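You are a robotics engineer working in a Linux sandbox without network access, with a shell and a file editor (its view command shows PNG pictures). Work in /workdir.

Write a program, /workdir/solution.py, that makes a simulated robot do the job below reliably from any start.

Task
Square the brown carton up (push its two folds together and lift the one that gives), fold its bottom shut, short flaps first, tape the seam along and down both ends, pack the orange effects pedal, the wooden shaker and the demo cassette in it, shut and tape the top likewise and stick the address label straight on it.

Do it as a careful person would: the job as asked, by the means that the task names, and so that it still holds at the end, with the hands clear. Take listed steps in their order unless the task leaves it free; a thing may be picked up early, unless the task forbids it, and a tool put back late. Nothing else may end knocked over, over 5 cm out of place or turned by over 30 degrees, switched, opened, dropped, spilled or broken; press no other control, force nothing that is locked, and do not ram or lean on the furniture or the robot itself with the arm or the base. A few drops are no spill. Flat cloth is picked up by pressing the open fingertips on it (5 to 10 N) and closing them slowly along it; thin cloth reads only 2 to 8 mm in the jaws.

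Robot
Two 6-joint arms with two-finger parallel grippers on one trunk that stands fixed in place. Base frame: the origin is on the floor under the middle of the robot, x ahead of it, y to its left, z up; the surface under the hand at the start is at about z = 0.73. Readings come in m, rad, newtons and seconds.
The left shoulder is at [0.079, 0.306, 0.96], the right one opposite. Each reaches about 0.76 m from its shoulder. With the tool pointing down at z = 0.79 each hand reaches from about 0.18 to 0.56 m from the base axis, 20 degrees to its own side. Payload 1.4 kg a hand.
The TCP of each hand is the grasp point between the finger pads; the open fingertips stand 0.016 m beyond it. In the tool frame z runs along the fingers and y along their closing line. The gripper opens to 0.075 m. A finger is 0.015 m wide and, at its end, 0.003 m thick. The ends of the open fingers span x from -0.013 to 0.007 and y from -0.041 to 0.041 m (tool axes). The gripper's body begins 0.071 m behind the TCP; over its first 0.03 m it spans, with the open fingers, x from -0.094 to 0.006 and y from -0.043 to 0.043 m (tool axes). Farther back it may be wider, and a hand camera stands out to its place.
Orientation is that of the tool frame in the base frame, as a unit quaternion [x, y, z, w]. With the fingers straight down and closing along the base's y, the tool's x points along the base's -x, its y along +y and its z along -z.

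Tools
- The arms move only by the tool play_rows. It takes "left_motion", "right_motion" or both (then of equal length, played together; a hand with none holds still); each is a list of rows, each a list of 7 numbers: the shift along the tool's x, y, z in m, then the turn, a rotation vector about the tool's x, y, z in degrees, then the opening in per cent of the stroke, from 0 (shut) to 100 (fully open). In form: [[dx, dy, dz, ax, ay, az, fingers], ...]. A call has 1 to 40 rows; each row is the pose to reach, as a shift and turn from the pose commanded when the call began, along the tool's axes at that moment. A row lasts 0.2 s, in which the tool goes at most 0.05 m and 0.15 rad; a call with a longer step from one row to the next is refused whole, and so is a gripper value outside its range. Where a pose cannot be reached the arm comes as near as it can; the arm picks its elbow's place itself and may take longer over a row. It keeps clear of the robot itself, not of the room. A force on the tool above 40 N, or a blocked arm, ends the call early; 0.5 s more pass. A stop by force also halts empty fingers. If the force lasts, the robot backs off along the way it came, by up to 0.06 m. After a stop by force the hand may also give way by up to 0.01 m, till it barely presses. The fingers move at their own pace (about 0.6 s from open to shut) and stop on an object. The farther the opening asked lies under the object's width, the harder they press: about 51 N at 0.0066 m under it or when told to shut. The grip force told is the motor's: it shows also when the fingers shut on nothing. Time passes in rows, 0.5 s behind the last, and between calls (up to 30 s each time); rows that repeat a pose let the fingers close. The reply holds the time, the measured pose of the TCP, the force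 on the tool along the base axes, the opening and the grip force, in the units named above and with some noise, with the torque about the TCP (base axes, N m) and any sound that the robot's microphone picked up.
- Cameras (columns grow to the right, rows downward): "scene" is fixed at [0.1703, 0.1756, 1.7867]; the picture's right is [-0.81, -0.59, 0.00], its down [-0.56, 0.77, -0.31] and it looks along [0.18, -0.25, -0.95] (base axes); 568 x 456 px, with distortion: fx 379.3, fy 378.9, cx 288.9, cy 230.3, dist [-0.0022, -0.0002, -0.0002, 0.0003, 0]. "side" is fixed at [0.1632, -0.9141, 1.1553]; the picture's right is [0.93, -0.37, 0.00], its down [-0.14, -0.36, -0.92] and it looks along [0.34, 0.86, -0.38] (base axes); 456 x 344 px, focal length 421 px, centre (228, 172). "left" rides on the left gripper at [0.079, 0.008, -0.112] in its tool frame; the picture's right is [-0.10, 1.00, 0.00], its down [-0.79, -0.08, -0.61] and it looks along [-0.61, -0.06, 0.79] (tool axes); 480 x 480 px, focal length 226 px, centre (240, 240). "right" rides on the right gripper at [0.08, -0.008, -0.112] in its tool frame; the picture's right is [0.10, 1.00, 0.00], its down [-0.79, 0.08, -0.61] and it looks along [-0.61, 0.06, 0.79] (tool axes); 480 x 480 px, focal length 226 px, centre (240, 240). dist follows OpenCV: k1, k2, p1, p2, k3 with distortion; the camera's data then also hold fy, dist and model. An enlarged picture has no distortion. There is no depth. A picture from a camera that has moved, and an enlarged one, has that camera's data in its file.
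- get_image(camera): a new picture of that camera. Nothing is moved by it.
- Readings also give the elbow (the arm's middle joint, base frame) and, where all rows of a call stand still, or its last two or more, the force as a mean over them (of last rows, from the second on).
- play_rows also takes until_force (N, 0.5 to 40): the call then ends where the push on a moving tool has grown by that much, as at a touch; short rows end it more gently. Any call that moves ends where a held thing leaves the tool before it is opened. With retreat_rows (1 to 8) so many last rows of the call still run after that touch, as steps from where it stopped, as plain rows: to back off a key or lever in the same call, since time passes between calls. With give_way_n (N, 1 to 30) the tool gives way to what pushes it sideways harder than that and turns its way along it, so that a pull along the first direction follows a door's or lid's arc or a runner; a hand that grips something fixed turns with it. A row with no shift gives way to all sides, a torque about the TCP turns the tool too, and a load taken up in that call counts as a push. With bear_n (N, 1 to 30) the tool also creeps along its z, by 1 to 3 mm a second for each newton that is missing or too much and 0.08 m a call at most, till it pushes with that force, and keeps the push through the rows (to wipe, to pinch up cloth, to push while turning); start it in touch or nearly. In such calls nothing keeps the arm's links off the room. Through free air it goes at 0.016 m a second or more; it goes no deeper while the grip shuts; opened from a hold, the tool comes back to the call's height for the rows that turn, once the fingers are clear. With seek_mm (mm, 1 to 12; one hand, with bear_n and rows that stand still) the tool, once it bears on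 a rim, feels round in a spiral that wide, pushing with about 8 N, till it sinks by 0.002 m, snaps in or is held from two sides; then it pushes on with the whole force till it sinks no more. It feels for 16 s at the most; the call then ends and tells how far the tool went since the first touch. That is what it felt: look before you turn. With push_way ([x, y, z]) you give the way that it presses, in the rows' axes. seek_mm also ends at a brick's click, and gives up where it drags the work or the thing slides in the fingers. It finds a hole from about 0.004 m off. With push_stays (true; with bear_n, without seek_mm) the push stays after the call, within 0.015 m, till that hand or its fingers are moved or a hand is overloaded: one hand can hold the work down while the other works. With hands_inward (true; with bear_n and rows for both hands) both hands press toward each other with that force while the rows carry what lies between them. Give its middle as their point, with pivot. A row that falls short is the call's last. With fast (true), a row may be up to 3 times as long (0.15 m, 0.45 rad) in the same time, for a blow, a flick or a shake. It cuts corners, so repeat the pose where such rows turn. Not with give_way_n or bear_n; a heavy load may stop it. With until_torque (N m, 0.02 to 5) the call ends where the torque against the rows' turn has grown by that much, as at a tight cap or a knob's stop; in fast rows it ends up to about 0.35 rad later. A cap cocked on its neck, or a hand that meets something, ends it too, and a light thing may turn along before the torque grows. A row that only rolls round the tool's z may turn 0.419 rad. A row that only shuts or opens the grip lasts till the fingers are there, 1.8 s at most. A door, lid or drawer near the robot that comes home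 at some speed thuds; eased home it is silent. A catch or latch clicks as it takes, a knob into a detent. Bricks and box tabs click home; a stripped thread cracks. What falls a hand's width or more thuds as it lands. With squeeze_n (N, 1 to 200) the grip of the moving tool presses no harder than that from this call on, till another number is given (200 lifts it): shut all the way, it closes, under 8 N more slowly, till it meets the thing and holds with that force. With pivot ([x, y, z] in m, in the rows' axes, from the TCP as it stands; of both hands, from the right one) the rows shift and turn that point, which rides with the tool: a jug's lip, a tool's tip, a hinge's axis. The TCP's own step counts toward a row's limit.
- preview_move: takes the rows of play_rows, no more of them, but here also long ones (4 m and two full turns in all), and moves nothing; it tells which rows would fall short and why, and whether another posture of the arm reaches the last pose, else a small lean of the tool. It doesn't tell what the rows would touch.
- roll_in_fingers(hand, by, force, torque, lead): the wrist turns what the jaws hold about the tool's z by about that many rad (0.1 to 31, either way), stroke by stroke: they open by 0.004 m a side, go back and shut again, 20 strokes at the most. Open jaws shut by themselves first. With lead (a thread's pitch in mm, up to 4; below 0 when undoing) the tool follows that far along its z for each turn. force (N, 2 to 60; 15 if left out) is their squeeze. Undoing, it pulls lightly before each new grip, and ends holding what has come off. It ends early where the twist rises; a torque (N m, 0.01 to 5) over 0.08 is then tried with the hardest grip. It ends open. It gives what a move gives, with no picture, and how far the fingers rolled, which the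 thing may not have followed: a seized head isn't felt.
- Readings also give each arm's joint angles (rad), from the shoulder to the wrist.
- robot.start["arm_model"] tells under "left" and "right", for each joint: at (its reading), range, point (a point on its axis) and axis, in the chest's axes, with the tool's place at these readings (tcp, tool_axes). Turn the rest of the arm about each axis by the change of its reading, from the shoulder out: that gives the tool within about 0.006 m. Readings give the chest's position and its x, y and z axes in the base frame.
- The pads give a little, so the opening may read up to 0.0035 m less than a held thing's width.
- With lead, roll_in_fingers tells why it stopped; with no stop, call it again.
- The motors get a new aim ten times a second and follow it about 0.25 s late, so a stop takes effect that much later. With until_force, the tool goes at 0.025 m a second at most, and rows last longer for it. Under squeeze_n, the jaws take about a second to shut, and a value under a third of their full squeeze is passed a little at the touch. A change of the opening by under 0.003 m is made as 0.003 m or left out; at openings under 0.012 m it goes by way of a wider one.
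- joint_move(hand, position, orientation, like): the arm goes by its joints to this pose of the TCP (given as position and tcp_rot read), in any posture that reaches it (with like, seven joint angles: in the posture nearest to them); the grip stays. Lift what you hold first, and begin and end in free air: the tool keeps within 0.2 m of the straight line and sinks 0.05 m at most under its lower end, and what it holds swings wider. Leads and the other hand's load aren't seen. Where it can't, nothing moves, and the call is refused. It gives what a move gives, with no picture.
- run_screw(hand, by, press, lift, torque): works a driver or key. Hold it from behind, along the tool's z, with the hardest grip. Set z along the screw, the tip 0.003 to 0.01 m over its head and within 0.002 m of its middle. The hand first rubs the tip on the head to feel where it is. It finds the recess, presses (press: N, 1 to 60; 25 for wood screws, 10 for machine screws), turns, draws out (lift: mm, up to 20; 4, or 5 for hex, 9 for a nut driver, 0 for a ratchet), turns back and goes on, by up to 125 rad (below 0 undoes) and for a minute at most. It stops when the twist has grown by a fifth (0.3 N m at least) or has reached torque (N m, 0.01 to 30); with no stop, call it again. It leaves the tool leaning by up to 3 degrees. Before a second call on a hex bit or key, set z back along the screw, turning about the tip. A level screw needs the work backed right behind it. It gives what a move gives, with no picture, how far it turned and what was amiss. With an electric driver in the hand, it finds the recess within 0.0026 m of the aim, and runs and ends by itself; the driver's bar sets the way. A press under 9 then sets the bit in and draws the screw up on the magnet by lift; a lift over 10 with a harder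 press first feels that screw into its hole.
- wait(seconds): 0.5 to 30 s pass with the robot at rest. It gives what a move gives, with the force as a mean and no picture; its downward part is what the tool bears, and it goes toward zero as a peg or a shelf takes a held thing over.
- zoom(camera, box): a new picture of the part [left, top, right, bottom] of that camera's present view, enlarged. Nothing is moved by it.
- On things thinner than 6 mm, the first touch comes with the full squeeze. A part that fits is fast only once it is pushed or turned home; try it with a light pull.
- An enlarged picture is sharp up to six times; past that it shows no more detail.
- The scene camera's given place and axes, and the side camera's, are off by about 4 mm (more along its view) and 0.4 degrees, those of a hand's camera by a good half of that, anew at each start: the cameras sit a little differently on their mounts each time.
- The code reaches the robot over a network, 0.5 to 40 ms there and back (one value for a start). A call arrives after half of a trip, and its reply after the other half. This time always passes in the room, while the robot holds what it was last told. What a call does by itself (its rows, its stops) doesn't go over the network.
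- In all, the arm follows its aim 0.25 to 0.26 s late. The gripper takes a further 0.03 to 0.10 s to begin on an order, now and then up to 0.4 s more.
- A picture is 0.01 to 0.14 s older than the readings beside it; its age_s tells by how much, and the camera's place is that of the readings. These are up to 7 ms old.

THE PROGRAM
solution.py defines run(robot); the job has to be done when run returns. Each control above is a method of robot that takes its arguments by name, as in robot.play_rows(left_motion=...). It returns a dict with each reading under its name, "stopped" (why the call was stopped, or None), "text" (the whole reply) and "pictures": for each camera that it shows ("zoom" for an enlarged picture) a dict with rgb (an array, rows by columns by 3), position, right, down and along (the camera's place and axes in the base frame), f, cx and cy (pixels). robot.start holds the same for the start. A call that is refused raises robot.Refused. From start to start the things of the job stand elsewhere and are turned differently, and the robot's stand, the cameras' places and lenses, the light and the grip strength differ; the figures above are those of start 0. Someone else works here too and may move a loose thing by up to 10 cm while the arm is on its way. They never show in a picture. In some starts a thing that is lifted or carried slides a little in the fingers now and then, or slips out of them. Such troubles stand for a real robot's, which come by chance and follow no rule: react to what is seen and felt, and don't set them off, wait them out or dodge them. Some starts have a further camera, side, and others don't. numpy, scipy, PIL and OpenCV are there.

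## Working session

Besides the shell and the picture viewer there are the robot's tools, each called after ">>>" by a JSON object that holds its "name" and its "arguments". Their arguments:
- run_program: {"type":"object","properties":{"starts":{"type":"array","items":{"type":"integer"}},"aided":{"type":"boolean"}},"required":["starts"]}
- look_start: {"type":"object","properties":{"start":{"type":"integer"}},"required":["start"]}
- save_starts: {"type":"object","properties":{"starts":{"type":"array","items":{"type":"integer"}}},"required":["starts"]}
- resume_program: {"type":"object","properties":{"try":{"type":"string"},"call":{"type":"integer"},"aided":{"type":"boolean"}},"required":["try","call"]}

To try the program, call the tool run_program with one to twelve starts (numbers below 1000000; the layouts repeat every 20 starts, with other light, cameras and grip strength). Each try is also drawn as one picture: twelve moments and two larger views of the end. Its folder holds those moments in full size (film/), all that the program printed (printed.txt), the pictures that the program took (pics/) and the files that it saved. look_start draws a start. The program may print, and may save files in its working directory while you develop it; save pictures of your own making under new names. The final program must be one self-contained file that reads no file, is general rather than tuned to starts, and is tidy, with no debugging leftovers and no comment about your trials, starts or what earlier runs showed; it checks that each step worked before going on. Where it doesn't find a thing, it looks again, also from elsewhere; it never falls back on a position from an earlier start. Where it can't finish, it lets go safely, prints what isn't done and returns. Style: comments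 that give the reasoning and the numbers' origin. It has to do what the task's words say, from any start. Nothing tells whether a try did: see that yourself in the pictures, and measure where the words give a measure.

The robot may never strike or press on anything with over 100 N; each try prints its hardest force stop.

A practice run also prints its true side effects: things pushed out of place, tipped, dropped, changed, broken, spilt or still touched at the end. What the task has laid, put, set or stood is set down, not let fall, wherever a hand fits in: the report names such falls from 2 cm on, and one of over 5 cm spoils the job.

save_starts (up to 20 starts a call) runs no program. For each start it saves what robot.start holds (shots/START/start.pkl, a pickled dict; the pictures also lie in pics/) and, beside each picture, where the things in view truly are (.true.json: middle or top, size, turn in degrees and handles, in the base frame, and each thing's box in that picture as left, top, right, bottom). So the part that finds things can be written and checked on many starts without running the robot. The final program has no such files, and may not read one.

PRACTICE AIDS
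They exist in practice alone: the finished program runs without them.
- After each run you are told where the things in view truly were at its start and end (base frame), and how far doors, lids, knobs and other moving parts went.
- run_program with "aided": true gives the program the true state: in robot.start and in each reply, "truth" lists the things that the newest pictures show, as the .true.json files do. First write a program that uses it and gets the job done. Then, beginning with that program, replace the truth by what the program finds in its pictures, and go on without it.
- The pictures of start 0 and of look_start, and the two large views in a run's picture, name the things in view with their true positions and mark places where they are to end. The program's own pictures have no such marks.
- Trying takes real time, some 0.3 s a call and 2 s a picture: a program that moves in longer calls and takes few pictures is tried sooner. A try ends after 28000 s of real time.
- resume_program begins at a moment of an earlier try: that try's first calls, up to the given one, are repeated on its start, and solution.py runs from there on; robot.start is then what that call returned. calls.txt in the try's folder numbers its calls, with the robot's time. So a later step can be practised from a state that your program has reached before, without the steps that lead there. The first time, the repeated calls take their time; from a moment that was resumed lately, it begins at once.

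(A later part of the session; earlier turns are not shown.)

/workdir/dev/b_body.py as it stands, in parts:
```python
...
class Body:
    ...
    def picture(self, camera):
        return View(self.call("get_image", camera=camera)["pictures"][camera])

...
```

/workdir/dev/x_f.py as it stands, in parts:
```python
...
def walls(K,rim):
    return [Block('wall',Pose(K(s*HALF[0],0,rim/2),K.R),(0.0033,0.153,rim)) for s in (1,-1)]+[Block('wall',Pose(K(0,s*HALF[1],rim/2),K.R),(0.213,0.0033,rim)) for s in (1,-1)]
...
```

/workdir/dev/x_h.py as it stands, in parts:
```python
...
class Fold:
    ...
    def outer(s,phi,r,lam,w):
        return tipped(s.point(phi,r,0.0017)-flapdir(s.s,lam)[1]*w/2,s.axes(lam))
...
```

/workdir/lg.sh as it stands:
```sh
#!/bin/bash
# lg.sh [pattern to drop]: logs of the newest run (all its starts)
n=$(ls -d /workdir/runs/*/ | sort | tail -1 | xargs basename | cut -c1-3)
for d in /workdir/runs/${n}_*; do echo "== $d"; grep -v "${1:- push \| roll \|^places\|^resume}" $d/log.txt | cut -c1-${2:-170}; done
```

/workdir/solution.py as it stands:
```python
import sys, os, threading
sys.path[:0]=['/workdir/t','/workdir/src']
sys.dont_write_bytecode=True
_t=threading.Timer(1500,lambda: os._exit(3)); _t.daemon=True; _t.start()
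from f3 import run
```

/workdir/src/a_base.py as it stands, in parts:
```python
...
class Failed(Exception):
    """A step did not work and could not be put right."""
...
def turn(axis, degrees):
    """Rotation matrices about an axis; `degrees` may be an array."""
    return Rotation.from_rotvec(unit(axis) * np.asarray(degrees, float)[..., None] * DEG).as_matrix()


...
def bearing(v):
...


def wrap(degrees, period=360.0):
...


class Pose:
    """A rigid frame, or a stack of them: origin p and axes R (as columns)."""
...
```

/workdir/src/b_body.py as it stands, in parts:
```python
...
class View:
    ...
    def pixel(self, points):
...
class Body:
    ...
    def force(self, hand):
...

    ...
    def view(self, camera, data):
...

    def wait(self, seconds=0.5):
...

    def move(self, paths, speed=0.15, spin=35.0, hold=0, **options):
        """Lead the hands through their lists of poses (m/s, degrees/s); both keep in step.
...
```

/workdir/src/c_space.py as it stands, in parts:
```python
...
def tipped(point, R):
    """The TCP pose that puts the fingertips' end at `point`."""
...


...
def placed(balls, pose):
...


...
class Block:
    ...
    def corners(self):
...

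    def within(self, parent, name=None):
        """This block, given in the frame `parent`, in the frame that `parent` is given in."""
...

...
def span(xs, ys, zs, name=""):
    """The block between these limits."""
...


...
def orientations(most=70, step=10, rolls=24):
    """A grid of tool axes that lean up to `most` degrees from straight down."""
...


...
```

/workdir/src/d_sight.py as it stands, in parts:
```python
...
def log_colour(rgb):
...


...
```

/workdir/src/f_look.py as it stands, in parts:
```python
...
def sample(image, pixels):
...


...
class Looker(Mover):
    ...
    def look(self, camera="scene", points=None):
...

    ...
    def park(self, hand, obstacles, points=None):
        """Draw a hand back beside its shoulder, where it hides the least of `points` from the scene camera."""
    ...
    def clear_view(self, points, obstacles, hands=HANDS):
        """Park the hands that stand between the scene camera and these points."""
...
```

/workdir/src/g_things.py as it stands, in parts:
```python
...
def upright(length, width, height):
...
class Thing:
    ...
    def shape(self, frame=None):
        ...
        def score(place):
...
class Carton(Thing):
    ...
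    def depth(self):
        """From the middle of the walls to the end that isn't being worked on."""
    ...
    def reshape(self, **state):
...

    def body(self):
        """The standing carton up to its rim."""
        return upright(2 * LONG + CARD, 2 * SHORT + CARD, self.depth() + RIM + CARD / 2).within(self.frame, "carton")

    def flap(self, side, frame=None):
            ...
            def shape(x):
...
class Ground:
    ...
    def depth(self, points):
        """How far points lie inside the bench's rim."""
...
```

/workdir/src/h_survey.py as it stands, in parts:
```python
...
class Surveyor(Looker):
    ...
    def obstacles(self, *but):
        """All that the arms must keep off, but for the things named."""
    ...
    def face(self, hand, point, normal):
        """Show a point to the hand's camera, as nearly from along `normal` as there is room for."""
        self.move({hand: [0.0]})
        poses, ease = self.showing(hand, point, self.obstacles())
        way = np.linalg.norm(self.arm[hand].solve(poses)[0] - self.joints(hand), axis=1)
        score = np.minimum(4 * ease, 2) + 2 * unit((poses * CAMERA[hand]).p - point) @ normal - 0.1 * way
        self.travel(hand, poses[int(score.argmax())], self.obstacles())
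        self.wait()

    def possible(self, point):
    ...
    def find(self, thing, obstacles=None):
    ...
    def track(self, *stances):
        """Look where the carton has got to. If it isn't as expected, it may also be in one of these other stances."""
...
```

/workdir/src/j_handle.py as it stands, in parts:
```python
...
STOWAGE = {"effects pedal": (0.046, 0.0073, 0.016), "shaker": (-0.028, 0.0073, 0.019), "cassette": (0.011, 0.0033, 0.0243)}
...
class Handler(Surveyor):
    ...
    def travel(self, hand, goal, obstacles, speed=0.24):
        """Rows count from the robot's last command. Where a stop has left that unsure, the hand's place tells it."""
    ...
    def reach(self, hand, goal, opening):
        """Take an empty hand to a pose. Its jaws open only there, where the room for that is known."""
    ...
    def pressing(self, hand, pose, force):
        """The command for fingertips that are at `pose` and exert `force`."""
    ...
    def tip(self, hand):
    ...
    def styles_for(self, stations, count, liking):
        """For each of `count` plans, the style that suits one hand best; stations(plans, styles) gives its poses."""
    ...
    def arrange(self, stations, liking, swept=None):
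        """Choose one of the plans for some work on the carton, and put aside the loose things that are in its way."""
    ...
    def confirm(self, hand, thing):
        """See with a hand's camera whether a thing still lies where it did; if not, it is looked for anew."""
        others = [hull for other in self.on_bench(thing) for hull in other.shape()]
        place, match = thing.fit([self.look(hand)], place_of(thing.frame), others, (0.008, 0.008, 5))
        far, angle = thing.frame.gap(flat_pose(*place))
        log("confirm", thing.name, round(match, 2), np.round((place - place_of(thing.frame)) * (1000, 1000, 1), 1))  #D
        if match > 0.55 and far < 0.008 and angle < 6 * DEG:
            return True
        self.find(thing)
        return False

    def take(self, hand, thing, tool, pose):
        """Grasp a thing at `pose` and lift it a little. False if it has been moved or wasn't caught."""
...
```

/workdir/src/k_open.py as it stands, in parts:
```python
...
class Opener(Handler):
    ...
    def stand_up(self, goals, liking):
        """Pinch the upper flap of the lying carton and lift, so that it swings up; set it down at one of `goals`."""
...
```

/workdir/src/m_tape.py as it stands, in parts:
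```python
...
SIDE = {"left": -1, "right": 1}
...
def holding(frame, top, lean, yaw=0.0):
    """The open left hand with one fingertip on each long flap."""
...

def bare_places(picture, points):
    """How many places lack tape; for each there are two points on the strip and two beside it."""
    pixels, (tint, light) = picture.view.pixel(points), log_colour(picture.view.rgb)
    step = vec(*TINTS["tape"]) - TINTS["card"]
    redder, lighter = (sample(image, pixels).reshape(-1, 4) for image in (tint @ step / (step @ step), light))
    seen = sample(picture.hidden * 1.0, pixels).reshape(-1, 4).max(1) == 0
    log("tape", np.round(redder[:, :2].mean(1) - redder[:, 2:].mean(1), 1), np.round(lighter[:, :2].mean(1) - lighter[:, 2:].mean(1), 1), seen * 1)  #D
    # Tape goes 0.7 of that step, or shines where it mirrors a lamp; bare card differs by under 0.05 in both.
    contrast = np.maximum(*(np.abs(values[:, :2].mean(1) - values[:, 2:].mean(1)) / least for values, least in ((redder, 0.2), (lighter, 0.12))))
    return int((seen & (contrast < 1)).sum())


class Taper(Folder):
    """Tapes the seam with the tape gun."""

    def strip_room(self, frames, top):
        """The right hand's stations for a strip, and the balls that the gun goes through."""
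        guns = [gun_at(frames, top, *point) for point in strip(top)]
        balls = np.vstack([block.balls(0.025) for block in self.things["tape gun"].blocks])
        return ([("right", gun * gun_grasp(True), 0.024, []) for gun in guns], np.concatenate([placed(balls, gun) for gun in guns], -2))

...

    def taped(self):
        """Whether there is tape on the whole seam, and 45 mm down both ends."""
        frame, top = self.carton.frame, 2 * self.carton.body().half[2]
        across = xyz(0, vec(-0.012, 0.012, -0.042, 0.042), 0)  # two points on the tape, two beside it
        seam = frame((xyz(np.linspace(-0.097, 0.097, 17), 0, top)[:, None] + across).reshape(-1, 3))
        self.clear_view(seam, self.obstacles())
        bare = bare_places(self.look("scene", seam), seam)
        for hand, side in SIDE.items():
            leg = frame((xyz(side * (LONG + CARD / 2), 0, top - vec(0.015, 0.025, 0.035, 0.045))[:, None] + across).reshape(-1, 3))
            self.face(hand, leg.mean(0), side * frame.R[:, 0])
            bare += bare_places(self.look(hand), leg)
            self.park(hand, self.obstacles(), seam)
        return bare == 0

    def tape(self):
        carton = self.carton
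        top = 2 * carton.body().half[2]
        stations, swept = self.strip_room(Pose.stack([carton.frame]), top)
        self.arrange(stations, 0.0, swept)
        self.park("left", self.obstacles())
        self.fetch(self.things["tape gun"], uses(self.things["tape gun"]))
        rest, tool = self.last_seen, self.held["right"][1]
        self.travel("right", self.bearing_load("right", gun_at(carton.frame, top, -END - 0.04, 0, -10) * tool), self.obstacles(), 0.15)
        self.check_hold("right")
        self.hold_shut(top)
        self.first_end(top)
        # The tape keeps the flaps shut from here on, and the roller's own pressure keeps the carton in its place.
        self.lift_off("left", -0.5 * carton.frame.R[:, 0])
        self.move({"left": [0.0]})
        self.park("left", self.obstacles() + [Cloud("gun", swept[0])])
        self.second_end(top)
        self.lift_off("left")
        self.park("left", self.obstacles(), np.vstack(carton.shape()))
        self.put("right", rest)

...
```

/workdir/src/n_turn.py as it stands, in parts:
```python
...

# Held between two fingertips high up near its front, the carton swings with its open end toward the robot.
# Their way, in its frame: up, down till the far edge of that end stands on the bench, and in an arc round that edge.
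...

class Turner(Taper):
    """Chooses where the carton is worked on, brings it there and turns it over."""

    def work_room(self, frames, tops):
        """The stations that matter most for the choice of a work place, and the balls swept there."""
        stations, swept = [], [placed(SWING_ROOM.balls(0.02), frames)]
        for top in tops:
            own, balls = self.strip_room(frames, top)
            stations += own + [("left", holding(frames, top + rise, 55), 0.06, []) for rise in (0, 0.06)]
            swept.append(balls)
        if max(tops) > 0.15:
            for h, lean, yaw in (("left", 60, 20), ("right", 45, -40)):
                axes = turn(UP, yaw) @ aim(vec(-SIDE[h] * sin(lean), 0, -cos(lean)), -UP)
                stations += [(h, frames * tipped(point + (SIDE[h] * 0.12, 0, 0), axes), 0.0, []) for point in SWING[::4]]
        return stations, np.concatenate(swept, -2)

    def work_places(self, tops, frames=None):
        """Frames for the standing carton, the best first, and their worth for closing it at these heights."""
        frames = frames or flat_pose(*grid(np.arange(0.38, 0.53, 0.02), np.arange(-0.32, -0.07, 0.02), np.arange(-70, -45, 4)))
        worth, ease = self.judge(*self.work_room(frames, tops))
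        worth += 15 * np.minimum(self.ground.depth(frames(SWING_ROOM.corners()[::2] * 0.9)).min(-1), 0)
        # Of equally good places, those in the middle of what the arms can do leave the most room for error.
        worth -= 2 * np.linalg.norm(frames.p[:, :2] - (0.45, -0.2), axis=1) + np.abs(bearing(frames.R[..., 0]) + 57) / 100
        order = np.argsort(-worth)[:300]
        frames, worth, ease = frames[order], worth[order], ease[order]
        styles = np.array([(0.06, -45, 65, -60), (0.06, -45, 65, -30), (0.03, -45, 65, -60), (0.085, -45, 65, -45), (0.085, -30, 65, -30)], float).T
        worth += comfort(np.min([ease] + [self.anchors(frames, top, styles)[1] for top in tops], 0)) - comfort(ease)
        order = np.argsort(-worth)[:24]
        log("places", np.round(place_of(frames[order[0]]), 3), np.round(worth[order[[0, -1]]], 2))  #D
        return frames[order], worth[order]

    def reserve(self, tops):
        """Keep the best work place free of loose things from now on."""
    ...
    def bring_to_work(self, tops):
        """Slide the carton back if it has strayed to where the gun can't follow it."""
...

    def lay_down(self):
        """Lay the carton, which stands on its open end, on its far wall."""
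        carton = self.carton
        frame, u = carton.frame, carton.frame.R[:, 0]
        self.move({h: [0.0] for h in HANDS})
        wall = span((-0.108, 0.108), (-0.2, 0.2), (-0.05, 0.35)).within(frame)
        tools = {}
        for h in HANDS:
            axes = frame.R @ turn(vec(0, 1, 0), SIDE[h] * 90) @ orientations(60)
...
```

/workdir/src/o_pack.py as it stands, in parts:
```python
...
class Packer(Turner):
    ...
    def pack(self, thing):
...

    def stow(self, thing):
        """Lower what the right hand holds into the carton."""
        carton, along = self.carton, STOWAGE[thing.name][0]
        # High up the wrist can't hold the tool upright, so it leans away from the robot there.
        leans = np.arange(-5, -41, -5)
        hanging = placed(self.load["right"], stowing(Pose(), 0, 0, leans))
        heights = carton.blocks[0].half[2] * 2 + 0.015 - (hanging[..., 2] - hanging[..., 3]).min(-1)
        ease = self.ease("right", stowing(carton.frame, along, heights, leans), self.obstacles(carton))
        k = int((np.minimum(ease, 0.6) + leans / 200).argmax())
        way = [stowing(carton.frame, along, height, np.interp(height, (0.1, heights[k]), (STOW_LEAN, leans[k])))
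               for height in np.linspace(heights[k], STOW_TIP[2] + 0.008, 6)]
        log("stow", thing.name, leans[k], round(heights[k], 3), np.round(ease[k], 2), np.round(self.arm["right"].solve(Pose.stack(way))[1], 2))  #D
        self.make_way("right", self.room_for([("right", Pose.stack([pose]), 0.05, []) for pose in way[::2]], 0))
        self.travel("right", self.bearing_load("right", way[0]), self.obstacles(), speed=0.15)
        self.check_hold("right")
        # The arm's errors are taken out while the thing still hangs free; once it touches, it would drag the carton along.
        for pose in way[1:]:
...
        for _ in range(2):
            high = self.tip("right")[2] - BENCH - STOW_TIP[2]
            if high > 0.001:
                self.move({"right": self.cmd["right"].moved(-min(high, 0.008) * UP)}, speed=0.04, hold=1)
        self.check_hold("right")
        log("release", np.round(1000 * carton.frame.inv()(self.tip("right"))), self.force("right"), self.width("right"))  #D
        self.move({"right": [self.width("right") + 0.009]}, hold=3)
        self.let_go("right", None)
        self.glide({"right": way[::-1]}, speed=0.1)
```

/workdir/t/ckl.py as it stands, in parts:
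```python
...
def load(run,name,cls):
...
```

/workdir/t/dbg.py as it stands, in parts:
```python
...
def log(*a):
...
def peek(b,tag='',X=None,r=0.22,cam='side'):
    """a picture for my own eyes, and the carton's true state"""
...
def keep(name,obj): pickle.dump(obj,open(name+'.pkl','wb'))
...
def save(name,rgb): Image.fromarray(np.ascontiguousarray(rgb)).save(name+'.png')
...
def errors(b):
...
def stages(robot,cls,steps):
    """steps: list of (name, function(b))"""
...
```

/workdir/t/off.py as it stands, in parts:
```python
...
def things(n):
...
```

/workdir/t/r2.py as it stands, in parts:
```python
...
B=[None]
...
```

>>> {"name": "resume_program", "arguments": {"try": "086_start5", "call": 543, "aided": true}}

```text
start 5: the program ran to its end; ended at 880 s after 9 calls; force stops 0; side effects: none; picture: runs/087_start5/film.png
truly, at the start (base frame, m): brown carton middle [0.475, -0.085, 0.732], turned -90.0 degrees; orange effects pedal middle [0.336, 0.144, 0.749], turned 178.0 degrees; brown carton inside top [0.43, -0.085, 0.808], turned -90.0 degrees; wooden shaker middle [0.465, 0.149, 0.748], turned -112.0 degrees; demo cassette middle [0.665, -0.16, 0.765], turned -88.0 degrees; address label middle [0.6, 0.155, 0.805], turned -90.0 degrees; woofer middle [0.415, 0.465, 0.759], turned -90.0 degrees; brass thumb nut middle [0.395, 0.563, 0.737], turned -90.0 degrees; brown carton front bottom flap middle [0.386, -0.085, 0.732], turned to 0.0 degrees (shut 90.0, open 0.0); brown carton left bottom flap middle [0.39, -0.055, 0.738], turned to 0.0 degrees (shut 90.0, open 0.0); brown carton back bottom flap middle [0.386, -0.235, 0.741], turned to 0.0 degrees (shut 90.0, open 0.0); woofer ring middle [0.415, 0.345, 0.735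], turned -90.0 degrees; brown carton right bottom flap middle [0.39, -0.265, 0.734], turned to -0.0 degrees (shut 90.0, open 0.0); brown carton left wall middle [0.475, -0.055, 0.738], turned to 2.0 degrees (shut 90.0, open 0.0); brown carton back wall middle [0.475, -0.235, 0.741], turned to 178.0 degrees (shut 90.0, open 0.0); brown carton right wall middle [0.475, -0.265, 0.734], turned to 2.0 degrees (shut 90.0, open 0.0)
truly, at the end (base frame, m): brown carton middle [0.5, -0.118, 0.782], turned -54.0 degrees; orange effects pedal middle [0.464, -0.21, 0.757], turned 128.0 degrees; wooden shaker middle [0.416, -0.152, 0.754], turned 127.0 degrees; demo cassette middle [0.443, -0.171, 0.769], turned 37.0 degrees; address label middle [0.6, 0.155, 0.805], turned -90.0 degrees; brown carton back top flap middle [0.4, -0.194, 0.86], turned to 45.5 degrees (shut 90.0, open 0.0); brown carton back wall middle [0.377, -0.21, 0.782], turned to 91.3 degrees (shut 90.0, open 0.0); brown carton right top flap middle [0.478, -0.22, 0.831], turned to 87.7 degrees (shut 90.0, open 0.0); woofer ring middle [0.415, 0.345, 0.735], turned -90.0 degrees; woofer middle [0.415, 0.465, 0.759], turned -90.0 degrees; brown carton left top flap middle [0.399, -0.108, 0.831], turned to 87.8 degrees (shut 90.0, open 0.0); brown carton front top flap middle [0.478, -0.134, 0.859], turned to 46.7 degrees (shut 90.0, open 0.0); brown carton right wall middle [0.501, -0.251, 0.782], turned to 88.7 degrees (shut 90.0, open 0.0); brown carton back bottom flap middle [0.408, -0.188, 0.732], turned to 90.0 degrees (shut 90.0, open 0.0); brown carton left wall middle [0.376, -0.077, 0.782], turned to 88.7 degrees (shut 90.0, open 0.0); brown carton left bottom flap middle [0.399, -0.108, 0.735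], turned to 89.7 degrees (shut 90.0, open 0.0)
truly, parts that move: brown carton front bottom flap turns from 90 (shut) to 0 (open) degrees: 0 at the start, 0 to 90.1 on the way, 90 at the end; brown carton left bottom flap turns from 90 (shut) to 0 (open) degrees: 0 at the start, 0 to 89.9 on the way, 89.7 at the end; brown carton back bottom flap turns from 90 (shut) to 0 (open) degrees: 0 at the start, 0 to 90.2 on the way, 90 at the end; brown carton right bottom flap turns from 90 (shut) to 0 (open) degrees: -0 at the start, -0 to 89.9 on the way, 89.7 at the end; brown carton left wall turns from 90 (shut) to 0 (open) degrees: 2 at the start, 2 to 88.7 on the way, 88.7 at the end; brown carton back wall turns from 90 (shut) to 0 (open) degrees: 178 at the start, 91.3 to 178 on the way, 91.3 at the end; brown carton right wall turns from 90 (shut) to 0 (open) degrees: 2 at the start, 2 to 88.7 on the way, 88.7 at the end; brown carton right top flap turns from 90 (shut) to 0 (open) degrees: 0 at the start, 0 to 99.2 on the way, 87.7 at the end
```

```bash
cd /workdir; ./lg.sh '^xx' 200 | sed 's/ [blfr]bf=90//g'
```

```text
== /workdir/runs/087_start5
resume /workdir/ck/867.60_1.6205_1.0732.pkl 868.40_1.6196_1.0735
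arrange 0 0.8 1.44 [1.0, 1.0, 1.0, 0.8, 1.0, 1.0, 1.0]
confirm tape gun 0.0 [ 25.7 246.7  53.9]
        ~~~~~~^^
  File "/workdir/src/m_tape.py", line 115, in tape
    self.fetch(self.things["tape gun"], uses(self.things["tape gun"]))
    ~~~~~~~~~~^^^^^^^^^^^^^^^^^^^^^^^^^^^^^^^^^^^^^^^^^^^^^^^^^^^^^^^^
  File "/workdir/src/j_handle.py", line 274, in fetch
    self.shift(thing, frames[ease > 0.3], (ease + self.nearness(thing, frames))[ease > 0.3])
    ~~~~~~~~~~^^^^^^^^^^^^^^^^^^^^^^^^^^^^^^^^^^^^^^^^^^^^^^^^^^^^^^^^^^^^^^^^^^^^^^^^^^^^^^
  File "/workdir/src/j_handle.py", line 254, in shift
    raise Failed(f"the {thing.name} can't be moved")
a_base.Failed: the tape gun can't be moved

[552 t=880] peek failed th=89 btf=46 ftf=47 ltf=88 rtf=88 [0.5, -0.118, 0.782] -54 90
```

```bash
cd /workdir
python3 - <<'P'
s=open('src/m_tape.py').read()
a=s.index('def bare_places'); b=s.index('class Taper')
s=s[:a]+'''def tape_contrast(picture, middles, across):
    """How much redder and how much lighter a strip is at these points than beside it; 1 is the least that tape shows.

    Tape goes 0.7 of the step from card's colour to its roll's, or shines where it mirrors a lamp. Bare card differs
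    by under 0.05 in both. Places that the robot hides are left out.
    """
    pixels = picture.view.pixel((middles[:, None] + np.outer((-0.012, 0.012, -0.042, 0.042), across)).reshape(-1, 3))
    tint, light = log_colour(picture.view.rgb)
    step = vec(*TINTS["tape"]) - TINTS["card"]
    images = (tint @ step / (step @ step) / 0.2, light / 0.12)
    contrast = np.column_stack([sample(image, pixels).reshape(-1, 4) @ vec(1, 1, -1, -1) / 2 for image in images])
    log("tape", np.round(contrast.T, 1).tolist())  #D
    return contrast[sample(picture.hidden * 1.0, pixels).reshape(-1, 4).max(1) == 0]


'''+s[b:]
a=s.index('    def taped(self)'); b=s.index('    def tape(self)')
s=s[:a]+'''    def seam_contrast(self):
        seam = self.carton.frame(xyz(np.linspace(-0.097, 0.097, 17), 0, self.carton.top()))
        across = self.carton.frame.R[:, 1]
        sides = np.vstack([seam + 0.045 * across, seam - 0.045 * across])
        self.clear_view(sides, self.obstacles())
        return tape_contrast(self.look("scene", sides), seam, across)

    def taped(self):
        """Whether there is tape on the whole seam, and 45 mm down both ends."""
        frame, contrasts = self.carton.frame, [self.seam_contrast()]
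        for hand, side in SIDE.items():
            leg = frame(xyz(side * (LONG + CARD / 2), 0, self.carton.top() - vec(0.015, 0.025, 0.035, 0.045)))
            self.face(hand, leg.mean(0), side * frame.R[:, 0])
            contrasts.append(tape_contrast(self.look(hand), leg, frame.R[:, 1]))
            self.park(hand, self.obstacles(), np.vstack(self.carton.shape()))
        return np.abs(np.vstack(contrasts)).max(1).min(initial=9) > 1

'''+s[b:]
s=s.replace("top = 2 * carton.body().half[2]","top = carton.top()")
open('src/m_tape.py','w').write(s)

s=open('src/g_things.py').read()
s=s.replace('''    def body(self):
        """The standing carton up to its rim."""
        return upright(2 * LONG + CARD, 2 * SHORT + CARD, self.depth() + RIM + CARD / 2).within(self.frame, "carton")
''','''    def top(self):
        """The standing carton's height with its flaps shut."""
        return self.depth() + RIM + CARD / 2

    def body(self):
        return upright(2 * LONG + CARD, 2 * SHORT + CARD, self.top()).within(self.frame, "carton")
''')
open('src/g_things.py','w').write(s)

s=open('src/h_survey.py').read()
s=s.replace('''        self.move({hand: [0.0]})
        poses, ease = self.showing''','''        poses, ease = self.showing''')
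s=s.replace('''        self.travel(hand, poses[int(score.argmax())], self.obstacles())
        self.wait()
''','''        self.move({hand: [0.0]})
        self.travel(hand, poses[int(score.argmax())], self.obstacles())
        self.wait()
''')
open('src/h_survey.py','w').write(s)

s=open('src/n_turn.py').read()
a=s.index('# Held between'); b=s.index('class Turner')
s=s[:a]+'''# The carton's height with the one end shut, and then with both.
FIRST_TOP, SECOND_TOP = FLAP + 2 * RIM + CARD / 2, 2 * RIM + CARD
# Held between two fingertips under its centre of gravity and a little in front of it, the carton swings over when lifted,
# and hangs 38 degrees short of upright. Their way from there: up, down till its edge is on the bench, and round that edge.
SWING = [vec(0, *point) for point in ((0, 0), (0, 0.02), (0, 0.045), (-0.01, 0.07), (-0.03, 0.045), (-0.02, 0.032),
                                      (-0.007, 0.015), (0, -0.004))]
PIVOT = vec(0, -0.026, 0.089)
SWING_ROOM = span((-0.108, 0.108), (-0.17, 0.1), (0.02, 0.27))


'''+s[b:]
a=s.index('    def work_room'); b=s.index('    def work_places')
s=s[:a]+'''    def work_room(self, frames, tops):
        """The stations that matter most for the choice of a work place, and the balls swept there."""
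        stations, swept = [], [placed(self.footprint().balls(0.02), frames)]
        for top in tops:
            own, balls = self.strip_room(frames, top)
            stations += own + [("left", holding(frames, top + rise, 55), 0.06, []) for rise in (0, 0.06)]
            swept.append(balls)
        if FIRST_TOP in tops:
            swept.append(placed(SWING_ROOM.balls(0.02), frames))
        return stations, np.concatenate(swept, -2)

    @staticmethod
    def footprint():
        """The standing carton, with room for the shift that turning it over brings."""
        return span((-0.108, 0.108), (-0.13, 0.08), (0, FIRST_TOP))

'''+s[b:]
s=s.replace("frames(SWING_ROOM.corners()[::2] * 0.9)","frames(self.footprint().corners()[::2] * 0.8)")
a=s.index('    def lay_down')
s=s[:a]+'''    def turn_over(self):
        """Turn the carton from its open end onto the taped one."""
        carton = self.carton
        taped = np.median(self.seam_contrast(), 0)
        for pivot in PIVOT - np.outer((0, 0.004, 0.01, 0.018), (0, 1, 0)):
            self.swing(pivot)
            carton.reshape(sealed=True, flaps=np.zeros(4))
            self.track("lying")
            self.stand((SECOND_TOP,))
            # The two ends have the same outline; only the tape tells them apart.
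            if np.linalg.norm(np.median(self.seam_contrast(), 0) - taped) > 0.6 * np.linalg.norm(taped):
                return
            carton.reshape(sealed=False, flaps=np.full(4, 90.0))
        raise Failed("the carton does not turn over")

    def stand(self, tops):
        for _ in range(3):
            if self.carton.stance == "lying":
                self.stand_up(*self.work_places(tops))
        if self.carton.stance == "lying":
            raise Failed("the carton does not stand up")

    def swing(self, pivot):
        carton = self.carton
        frame, u = carton.frame, carton.frame.R[:, 0]
        # The carton turns between the hands, so they keep outside the planes of its end walls.
        slab = [span((-0.108, 0.108), (-0.2, 0.115), (-0.05, 0.3)).within(frame)]
        axes = {h: frame.R @ turn(vec(0, 1, 0), SIDE[h] * 90) @ orientations(60) for h in HANDS}

        def tool(hand, style, k, gap=0.0):
            return tipped(frame(pivot + SWING[k]) + SIDE[hand] * (LONG + CARD / 2 + gap) * u, axes[hand][style])

        def stations(hand, style):
            return [(hand, tool(hand, style, k, gap), 0.0, slab) for k, gap in ((0, 0.03), (0, 0), (3, 0))]

        style = {h: self.styles_for(lambda _, i: stations(h, i), 1, 0.5 * np.abs(axes[h][..., 2] @ u)) for h in HANDS}
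        self.arrange([station for h in HANDS for station in stations(h, style[h])], 0.0, placed(SWING_ROOM.balls(0.02), frame)[None])
        style = {h: style[h][0] for h in HANDS}
        log("swing", [np.round(axes[h][style[h]][:, 2] @ frame.R, 2) for h in HANDS])  #D

        def squeezing(hand, k, force=5.0):
            """Enough to bear the carton's 1 N, and too little to keep it from swinging."""
            return self.pressing(hand, tool(hand, style[hand], k), -SIDE[hand] * force * u + 0.5 * UP)

        for h in HANDS:
            self.reach(h, tool(h, style[h], 1, 0.03), 0.0)
        self.move({h: [tool(h, style[h], 0, 0.012), squeezing(h, 0, 2), squeezing(h, 0)] for h in HANDS}, speed=0.04, hold=2)
        peek(self, "swing " + " ".join(f"{np.round(1000 * frame.inv()(self.tip(h)))} {np.round(self.force(h) @ frame.R)}" for h in HANDS))  #D
        self.move({h: [squeezing(h, k) for k in (1, 2, 3)] for h in HANDS}, speed=0.04, hold=12)
        peek(self, "hangs")  #D
        self.move({h: [squeezing(h, k) for k in range(4, len(SWING))] for h in HANDS}, speed=0.03, hold=2)
        peek(self, "down")  #D
        self.move({h: [tool(h, style[h], -1), tool(h, style[h], 1, 0.03)] for h in HANDS}, speed=0.05)
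        carton.frame = frame * Pose((0, 2 * pivot[1], 0))
        for h in HANDS:
            self.park(h, self.obstacles(), np.vstack(carton.shape()))
'''
open('src/n_turn.py','w').write(s)

s=open('src/o_pack.py').read()
s=s.replace('''    def stow(self, thing):
        """Lower what the right hand holds into the carton."""
        carton, along = self.carton, STOWAGE[thing.name][0]
''','''    def stow(self, thing):
        """Lower what the right hand holds into the carton."""
        for _ in range(3):
            way = self.hold_over(thing)
            if self.confirm("right", self.carton):
                break
''')
s=s.replace('''        # High up the wrist''','''
    def hold_over(self, thing):
        """Bring a thing over its place in the carton; returns the tool's way down from there."""
        carton, along = self.carton, STOWAGE[thing.name][0]
        # High up the wrist''')
a=s.index('\n    def hold_over'); b=s.index("        # The arm's errors")
hold=s[a:b]+'        return way\n'
s=s[:a]+s[b:]+hold
open('src/o_pack.py','w').write(s)

s=open('src/j_handle.py').read()
s=s.replace('''        self.find(thing)
        return False

    def take''','''        if thing is self.carton:
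            self.track()
        else:
            self.find(thing)
        return False

    def take''')
open('src/j_handle.py','w').write(s)
P
cat src/o_pack.py | sed -n 18,70p
cat > t/r6.py <<'P'
from r2 import *
from o_pack import *
class Dev(Packer):
    def __init__(s,r): super().__init__(r); B[0]=s
T1,T2=FIRST_TOP,SECOND_TOP
def square(b): b.reserve((T1,T2)); b.square(); errors(b)
def inside(b,tag):
    c=b.carton
    b.face('right',c.frame(0,-0.01,0.02),UP); p=b.look('right'); save('in_'+tag,p.view.rgb); keep('in_'+tag,(p,c.frame,b.state.get('truth')))
    log('inside',*[f"{t['name'][-6:]} {np.round(1000*c.frame.inv()(np.array(t['centre'])))} {round(wrap(t['yaw']-bearing(c.frame.R[:,0]),180))} {t['tilt']}" for t in b.state['truth'] if any(k in t['name'] for k in ('pedal','shaker','cassette'))])
def pk(name):
    def f(b): b.pack(b.things[name]); inside(b,name[:3]); b.track()
    return f
def turnover(b): b.turn_over(); b.reserve((T2,)); b.bring_to_work((T2,))
def close(T):
    def f(b): b.close(); b.bring_to_work((T,))
    return f
STEPS=[('survey',survey),('square',square),('stand',lambda b:b.stand((T1,T2))),('close1',close(T1)),('seal1',Dev.seal),('turn',turnover),
 ('pedal',pk('effects pedal')),('shaker',pk('shaker')),('cassette',pk('cassette')),('close2',close(T2)),('seal2',Dev.seal)]
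def run(robot): stages(robot,Dev,STEPS)
P
cat > t/p14.py <<'P'
from ckl import *
from o_pack import *
builtins.carton_truth=lambda b:''
b=load('082','tape',Packer)
import time; t=time.time()
b.swing(PIVOT); print(time.time()-t)
b.carton.reshape(sealed=True,flaps=np.zeros(4)); b.reserve((SECOND_TOP,)); print(b.work_places((FIRST_TOP,SECOND_TOP))[1][:3])
b.pack(b.things['shaker'])
P
cd t; timeout 200 python3 p14.py
```

```text
                self.lost("right")
        raise Failed(f"the {thing.name} keeps slipping out of the hand")

    def stow(self, thing):
        """Lower what the right hand holds into the carton."""
        for _ in range(3):
            way = self.hold_over(thing)
            if self.confirm("right", self.carton):
                break
        # The arm's errors are taken out while the thing still hangs free; once it touches, it would drag the carton along.
        for pose in way[1:]:
            error = np.clip(self.cmd["right"].p - self.pose("right").p, -0.012, 0.012)
            self.glide({"right": pose.moved(error)}, speed=0.07, hold=1)
        for _ in range(2):
            high = self.tip("right")[2] - BENCH - STOW_TIP[2]
            if high > 0.001:
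                self.move({"right": self.cmd["right"].moved(-min(high, 0.008) * UP)}, speed=0.04, hold=1)
        self.check_hold("right")
        log("release", np.round(1000 * carton.frame.inv()(self.tip("right"))), self.force("right"), self.width("right"))  #D
        self.move({"right": [self.width("right") + 0.009]}, hold=3)
        self.let_go("right", None)
        self.glide({"right": way[::-1]}, speed=0.1)

    def hold_over(self, thing):
        """Bring a thing over its place in the carton; returns the tool's way down from there."""
        carton, along = self.carton, STOWAGE[thing.name][0]
        # High up the wrist can't hold the tool upright, so it leans away from the robot there.
        leans = np.arange(-5, -41, -5)
        hanging = placed(self.load["right"], stowing(Pose(), 0, 0, leans))
        heights = carton.blocks[0].half[2] * 2 + 0.015 - (hanging[..., 2] - hanging[..., 3]).min(-1)
        ease = self.ease("right", stowing(carton.frame, along, heights, leans), self.obstacles(carton))
        k = int((np.minimum(ease, 0.6) + leans / 200).argmax())
        way = [stowing(carton.frame, along, height, np.interp(height, (0.1, heights[k]), (STOW_LEAN, leans[k])))
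               for height in np.linspace(heights[k], STOW_TIP[2] + 0.008, 6)]
        log("stow", thing.name, leans[k], round(heights[k], 3), np.round(ease[k], 2), np.round(self.arm["right"].solve(Pose.stack(way))[1], 2))  #D
        self.make_way("right", self.room_for([("right", Pose.stack([pose]), 0.05, []) for pose in way[::2]], 0))
        self.travel("right", self.bearing_load("right", way[0]), self.obstacles(), speed=0.15)
        self.check_hold("right")
        return way
arrange 0 0.76 1.41 [1.0, 1.0, 1.0, 0.91, 0.9, 0.89]
swing [array([ 0.94,  0.  , -0.34]), array([-0.64,  0.6 , -0.48])]
3.8077964782714844
places [  0.44  -0.16 -54.  ] [1.42 1.27]
places [  0.46  -0.18 -54.  ] [1.32 1.09]
[1.3246 1.3052 1.2846]
shift shaker left 3.41 [  0.4636   0.1487 157.9518] [ 0.44  0.1  60.  ]
 taken shaker left 0.022 [-0.5   0.   -0.87]
 taken shaker right 0.022 [ 0.22  0.   -0.98]
stow shaker -5 0.224 0.74 [0.26 0.33 0.41 0.48 0.55 0.67]Traceback (most recent call last):
  File "/workdir/t/p14.py", line 8, in <module>
    b.pack(b.things['shaker'])
    ~~~~~~^^^^^^^^^^^^^^^^^^^^
  File "/workdir/src/o_pack.py", line 16, in pack
    return self.stow(thing)
           ~~~~~~~~~^^^^^^^
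  File "/workdir/src/o_pack.py", line 36, in stow
    log("release", np.round(1000 * carton.frame.inv()(self.tip("right"))), self.force("right"), self.width("right"))  #D
                                   ^^^^^^
NameError: name 'carton' is not defined. Did you mean: 'self.carton'?
```

```bash
cd /workdir; ls; wc src/*.py; cat go.sh; cat t/r6.py; cat t/dbg.py
```

```text
ck
dev
go.sh
last.sh
lg.sh
mont.py
old
pics
pk.sh
runs
shots
solution.py
src
start0
t
v
   215   1090   8545 src/a_base.py
   146    838   6816 src/b_body.py
   261   1592  12336 src/c_space.py
   107    754   5695 src/d_sight.py
    14    138    945 src/e_sizes.py
   168   1121   9465 src/f_look.py
   247   1589  13447 src/g_things.py
   145    833   7666 src/h_survey.py
   311   2022  16610 src/j_handle.py
   174   1335  10643 src/k_open.py
   182   1447  11385 src/l_fold.py
   218   1548  12667 src/m_tape.py
   116    812   6635 src/n_turn.py
    56    302   2988 src/o_pack.py
  2360  15421 125843 total
#!/bin/bash
# go.sh module [seconds] : make solution.py a stub that runs t/<module>.run, with a watchdog
cat > /workdir/solution.py <<EOT
import sys, os, threading
sys.path[:0]=['/workdir/t','/workdir/src']
sys.dont_write_bytecode=True
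_t=threading.Timer(${2:-1500},lambda: os._exit(3)); _t.daemon=True; _t.start()
from $1 import run
EOT
from r2 import *
from o_pack import *
class Dev(Packer):
    def __init__(s,r): super().__init__(r); B[0]=s
T1,T2=FIRST_TOP,SECOND_TOP
def square(b): b.reserve((T1,T2)); b.square(); errors(b)
def inside(b,tag):
    c=b.carton
    b.face('right',c.frame(0,-0.01,0.02),UP); p=b.look('right'); save('in_'+tag,p.view.rgb); keep('in_'+tag,(p,c.frame,b.state.get('truth')))
    log('inside',*[f"{t['name'][-6:]} {np.round(1000*c.frame.inv()(np.array(t['centre'])))} {round(wrap(t['yaw']-bearing(c.frame.R[:,0]),180))} {t['tilt']}" for t in b.state['truth'] if any(k in t['name'] for k in ('pedal','shaker','cassette'))])
def pk(name):
    def f(b): b.pack(b.things[name]); inside(b,name[:3]); b.track()
    return f
def turnover(b): b.turn_over(); b.reserve((T2,)); b.bring_to_work((T2,))
def close(T):
    def f(b): b.close(); b.bring_to_work((T,))
    return f
STEPS=[('survey',survey),('square',square),('stand',lambda b:b.stand((T1,T2))),('close1',close(T1)),('seal1',Dev.seal),('turn',turnover),
 ('pedal',pk('effects pedal')),('shaker',pk('shaker')),('cassette',pk('cassette')),('close2',close(T2)),('seal2',Dev.seal)]
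def run(robot): stages(robot,Dev,STEPS)
import pickle, os, json, glob, types, traceback, time
from h_survey import *
from PIL import Image
np.set_printoptions(precision=4,suppress=True,linewidth=200)
_log=None
def log(*a):
    global _log
    if _log is None: _log=open('log.txt','a')
    print(*a,file=_log); _log.flush()
import builtins; builtins.log=log
OFF=[0]; TRUTH={}; SHOTS=[]
def now(b): return f"[{OFF[0]+b.robot._n-1} t={b.state['t']:.0f}]"
def st(b,h,tag=''):
    P=b.pose(h); e=P.p-b.cmd[h].p
    log(now(b),f"{tag} {h}: tip",np.round(P(0,0,TIP)*1000).astype(int),'lag',np.round(e*1000).astype(int),'F',b.force(h),'w',b.width(h))
def carton_truth(b):
    T=b.state.get('truth') or []
    c=[t for t in T if t['name']=='brown carton']
    sh=lambda n:''.join(w[0] for w in n.split()[2:])
    A={sh(t['name']):t['now'] for t in T if 'now' in t and 'carton' in t['name']}
    th=A.get('lw',A.get('rw',180-A.get('bw',999)))
    return f'th={th:.0f} '+' '.join(f"{k}={A[k]:.0f}" for k in sorted(A,key=lambda k:k[::-1]) if k[-1]=='f' and abs(A[k])>1.5)+' '+' '.join(f"{t['centre']} {t['yaw']:.0f} {t['tilt']}" for t in c)
builtins.st=st; builtins.now=now; builtins.carton_truth=carton_truth
def peek(b,tag='',X=None,r=0.22,cam='side'):
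    """a picture for my own eyes, and the carton's true state"""
    P=b.robot.start.get('pictures',{}) if not hasattr(b,'allcams') else b.allcams
    if cam not in P: cam='scene'
    X=b.things['carton'].middle() if X is None else X
    v=View(P[cam]); u=v.pixel(X); k=r*v.f[0]/v.pose.inv()(X)[2]
    try:
        r=b.call('zoom',camera=cam,box=np.clip([u[0]-k,u[1]-k*.8,u[0]+k,u[1]+k*.8],0,np.r_[v.size,v.size]).tolist())
        n=OFF[0]+b.robot._n-1; save(f'pk{n:03d}',r['pictures']['zoom']['rgb']); open('peeks.txt','a').write(f'{n:03d} {tag}\n')
    except b.robot.Refused as e: log('zoom refused')
    log(now(b),'peek',tag,carton_truth(b))
builtins.peek=peek
_call=Body.call
def _spy(self,name,**a):
    r=_call(self,name,**a)
    for t in r.get('truth') or []: TRUTH[t['name']]=t
    if r.get('stopped'): log(now(self),"  !!",r['stopped'][:110])
    if name=='play_rows' and not r.get('stopped') and re.search('short|near as|clear of',r['text']): log(now(self),'  !!',[l[:200] for l in r['text'].split('\n') if re.search('short|near as|clear of',l)])
    H=[l for l in r.get('text','').split('\n') if 'sound' in l or 'microphone' in l]
    if H: log(now(self),'  !! heard:',H)
    return r
Body.call=_spy
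_dev=Looker.develop
def _develop(self,camera,data):
    p=_dev(self,camera,data); self.last=p; return p
Looker.develop=_develop
def keep(name,obj): pickle.dump(obj,open(name+'.pkl','wb'))
def drawn(view,hulls,im=None,col=(255,0,255)):
    im=view.rgb.copy() if im is None else im
    for h in hulls: cv2.polylines(im,[cv2.convexHull((view.pixel(h).clip(-5e3,5e3)*16).round().astype(np.int32))],True,col,1,cv2.LINE_AA,4)
    return im
def save(name,rgb): Image.fromarray(np.ascontiguousarray(rgb)).save(name+'.png')
NAMES={'effects pedal':('orange effects pedal',90),'shaker':('wooden shaker',90),'cassette':('demo cassette',0),'label':('address label',90),'tape gun':('tape gun',0)}
def errors(b):
    out=[]
    for k,(v,o) in NAMES.items():
        t=b.things[k]; x=[t for n,t in TRUTH.items() if v in n and 'centre' in t]
        if x and t.frame is not None: out.append(f"{k[:3]} {np.round((t.frame.p[:2]-x[0]['centre'][:2])*1000)} {wrap(bearing(t.frame.R[:,0])-x[0]['yaw']-o,180):.1f}")
    log('errors',*out)
def key(state): return '%.2f_%.4f_%.4f'%(state['t'],sum(state['left_position']),sum(state['right_position']))
def stages(robot,cls,steps):
    """steps: list of (name, function(b))"""
    done=None
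    if robot.start['t']>0:
        num=lambda k: np.array([float(x) for x in k.split('_')])
        far=lambda f: np.abs((num(os.path.basename(f)[:-4])-num(key(robot.start)))*(1,300,300)).sum()
        f=min(glob.glob('/workdir/ck/*.pkl'),key=far); log('resume',f,key(robot.start))
        d,start,done,OFF[0]=pickle.load(open(f,'rb'))
        b=cls(types.SimpleNamespace(start=start)); b.__dict__.update(d); b.robot=robot
        b.state.update({k:v for k,v in robot.start.items() if k!='pictures'})
    else:
        start=dict(robot.start); b=cls(robot); b.allcams=start['pictures']
    names=[n for n,_ in steps]
    for name,s in steps[names.index(done)+1 if done else 0:]:
        t0=time.time()
        try: s(b)
        except Exception:
            log(traceback.format_exc()[-600:]); peek(b,'failed') if b.things['carton'].frame is not None else 0; return
        b.wait(0.5); n=OFF[0]+robot._n-1
        pickle.dump(({k:v for k,v in b.__dict__.items() if k not in('robot','last')},start,name,n),open(f'/workdir/ck/{key(b.state)}.pkl','wb'))
        os.symlink(f'/workdir/ck/{key(b.state)}.pkl',f'ck_{name}.pkl') if 0 else open('marks.txt','a').write(f'{name} {n} {key(b.state)}\n')
        log(f'MARK {name} call {n} t={b.state["t"]:.0f} real {time.time()-t0:.0f}')
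```

```bash
cd /workdir; cat src/o_pack.py; cat t/p14.py
```

```text
from n_turn import *


def stowing(frame, along, height, lean):
    """The right hand in or over the open carton, with its camera over the near flap."""
    return frame * by_tip(xyz(along, STOW_TIP[1] + 0.0005 * (STOW_LEAN - lean), height), xyz(0, -sin(lean), -cos(lean)), vec(0, -1, 0))


class Packer(Turner):
    """Packs the three things."""

    def pack(self, thing):
        for _ in range(3):
            self.fetch(thing, uses(thing))
            try:
                return self.stow(thing)
            except Slipped:
                self.lost("right")
        raise Failed(f"the {thing.name} keeps slipping out of the hand")

    def stow(self, thing):
        """Lower what the right hand holds into the carton."""
        for _ in range(3):
            way = self.hold_over(thing)
            if self.confirm("right", self.carton):
                break
        # The arm's errors are taken out while the thing still hangs free; once it touches, it would drag the carton along.
        for pose in way[1:]:
            error = np.clip(self.cmd["right"].p - self.pose("right").p, -0.012, 0.012)
            self.glide({"right": pose.moved(error)}, speed=0.07, hold=1)
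        for _ in range(2):
            high = self.tip("right")[2] - BENCH - STOW_TIP[2]
            if high > 0.001:
                self.move({"right": self.cmd["right"].moved(-min(high, 0.008) * UP)}, speed=0.04, hold=1)
        self.check_hold("right")
        log("release", np.round(1000 * carton.frame.inv()(self.tip("right"))), self.force("right"), self.width("right"))  #D
        self.move({"right": [self.width("right") + 0.009]}, hold=3)
        self.let_go("right", None)
        self.glide({"right": way[::-1]}, speed=0.1)

    def hold_over(self, thing):
        """Bring a thing over its place in the carton; returns the tool's way down from there."""
        carton, along = self.carton, STOWAGE[thing.name][0]
        # High up the wrist can't hold the tool upright, so it leans away from the robot there.
        leans = np.arange(-5, -41, -5)
        hanging = placed(self.load["right"], stowing(Pose(), 0, 0, leans))
        heights = carton.blocks[0].half[2] * 2 + 0.015 - (hanging[..., 2] - hanging[..., 3]).min(-1)
        ease = self.ease("right", stowing(carton.frame, along, heights, leans), self.obstacles(carton))
        k = int((np.minimum(ease, 0.6) + leans / 200).argmax())
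        way = [stowing(carton.frame, along, height, np.interp(height, (0.1, heights[k]), (STOW_LEAN, leans[k])))
               for height in np.linspace(heights[k], STOW_TIP[2] + 0.008, 6)]
        log("stow", thing.name, leans[k], round(heights[k], 3), np.round(ease[k], 2), np.round(self.arm["right"].solve(Pose.stack(way))[1], 2))  #D
        self.make_way("right", self.room_for([("right", Pose.stack([pose]), 0.05, []) for pose in way[::2]], 0))
        self.travel("right", self.bearing_load("right", way[0]), self.obstacles(), speed=0.15)
        self.check_hold("right")
        return way
from ckl import *
from o_pack import *
builtins.carton_truth=lambda b:''
b=load('082','tape',Packer)
import time; t=time.time()
b.swing(PIVOT); print(time.time()-t)
b.carton.reshape(sealed=True,flaps=np.zeros(4)); b.reserve((SECOND_TOP,)); print(b.work_places((FIRST_TOP,SECOND_TOP))[1][:3])
b.pack(b.things['shaker'])
```

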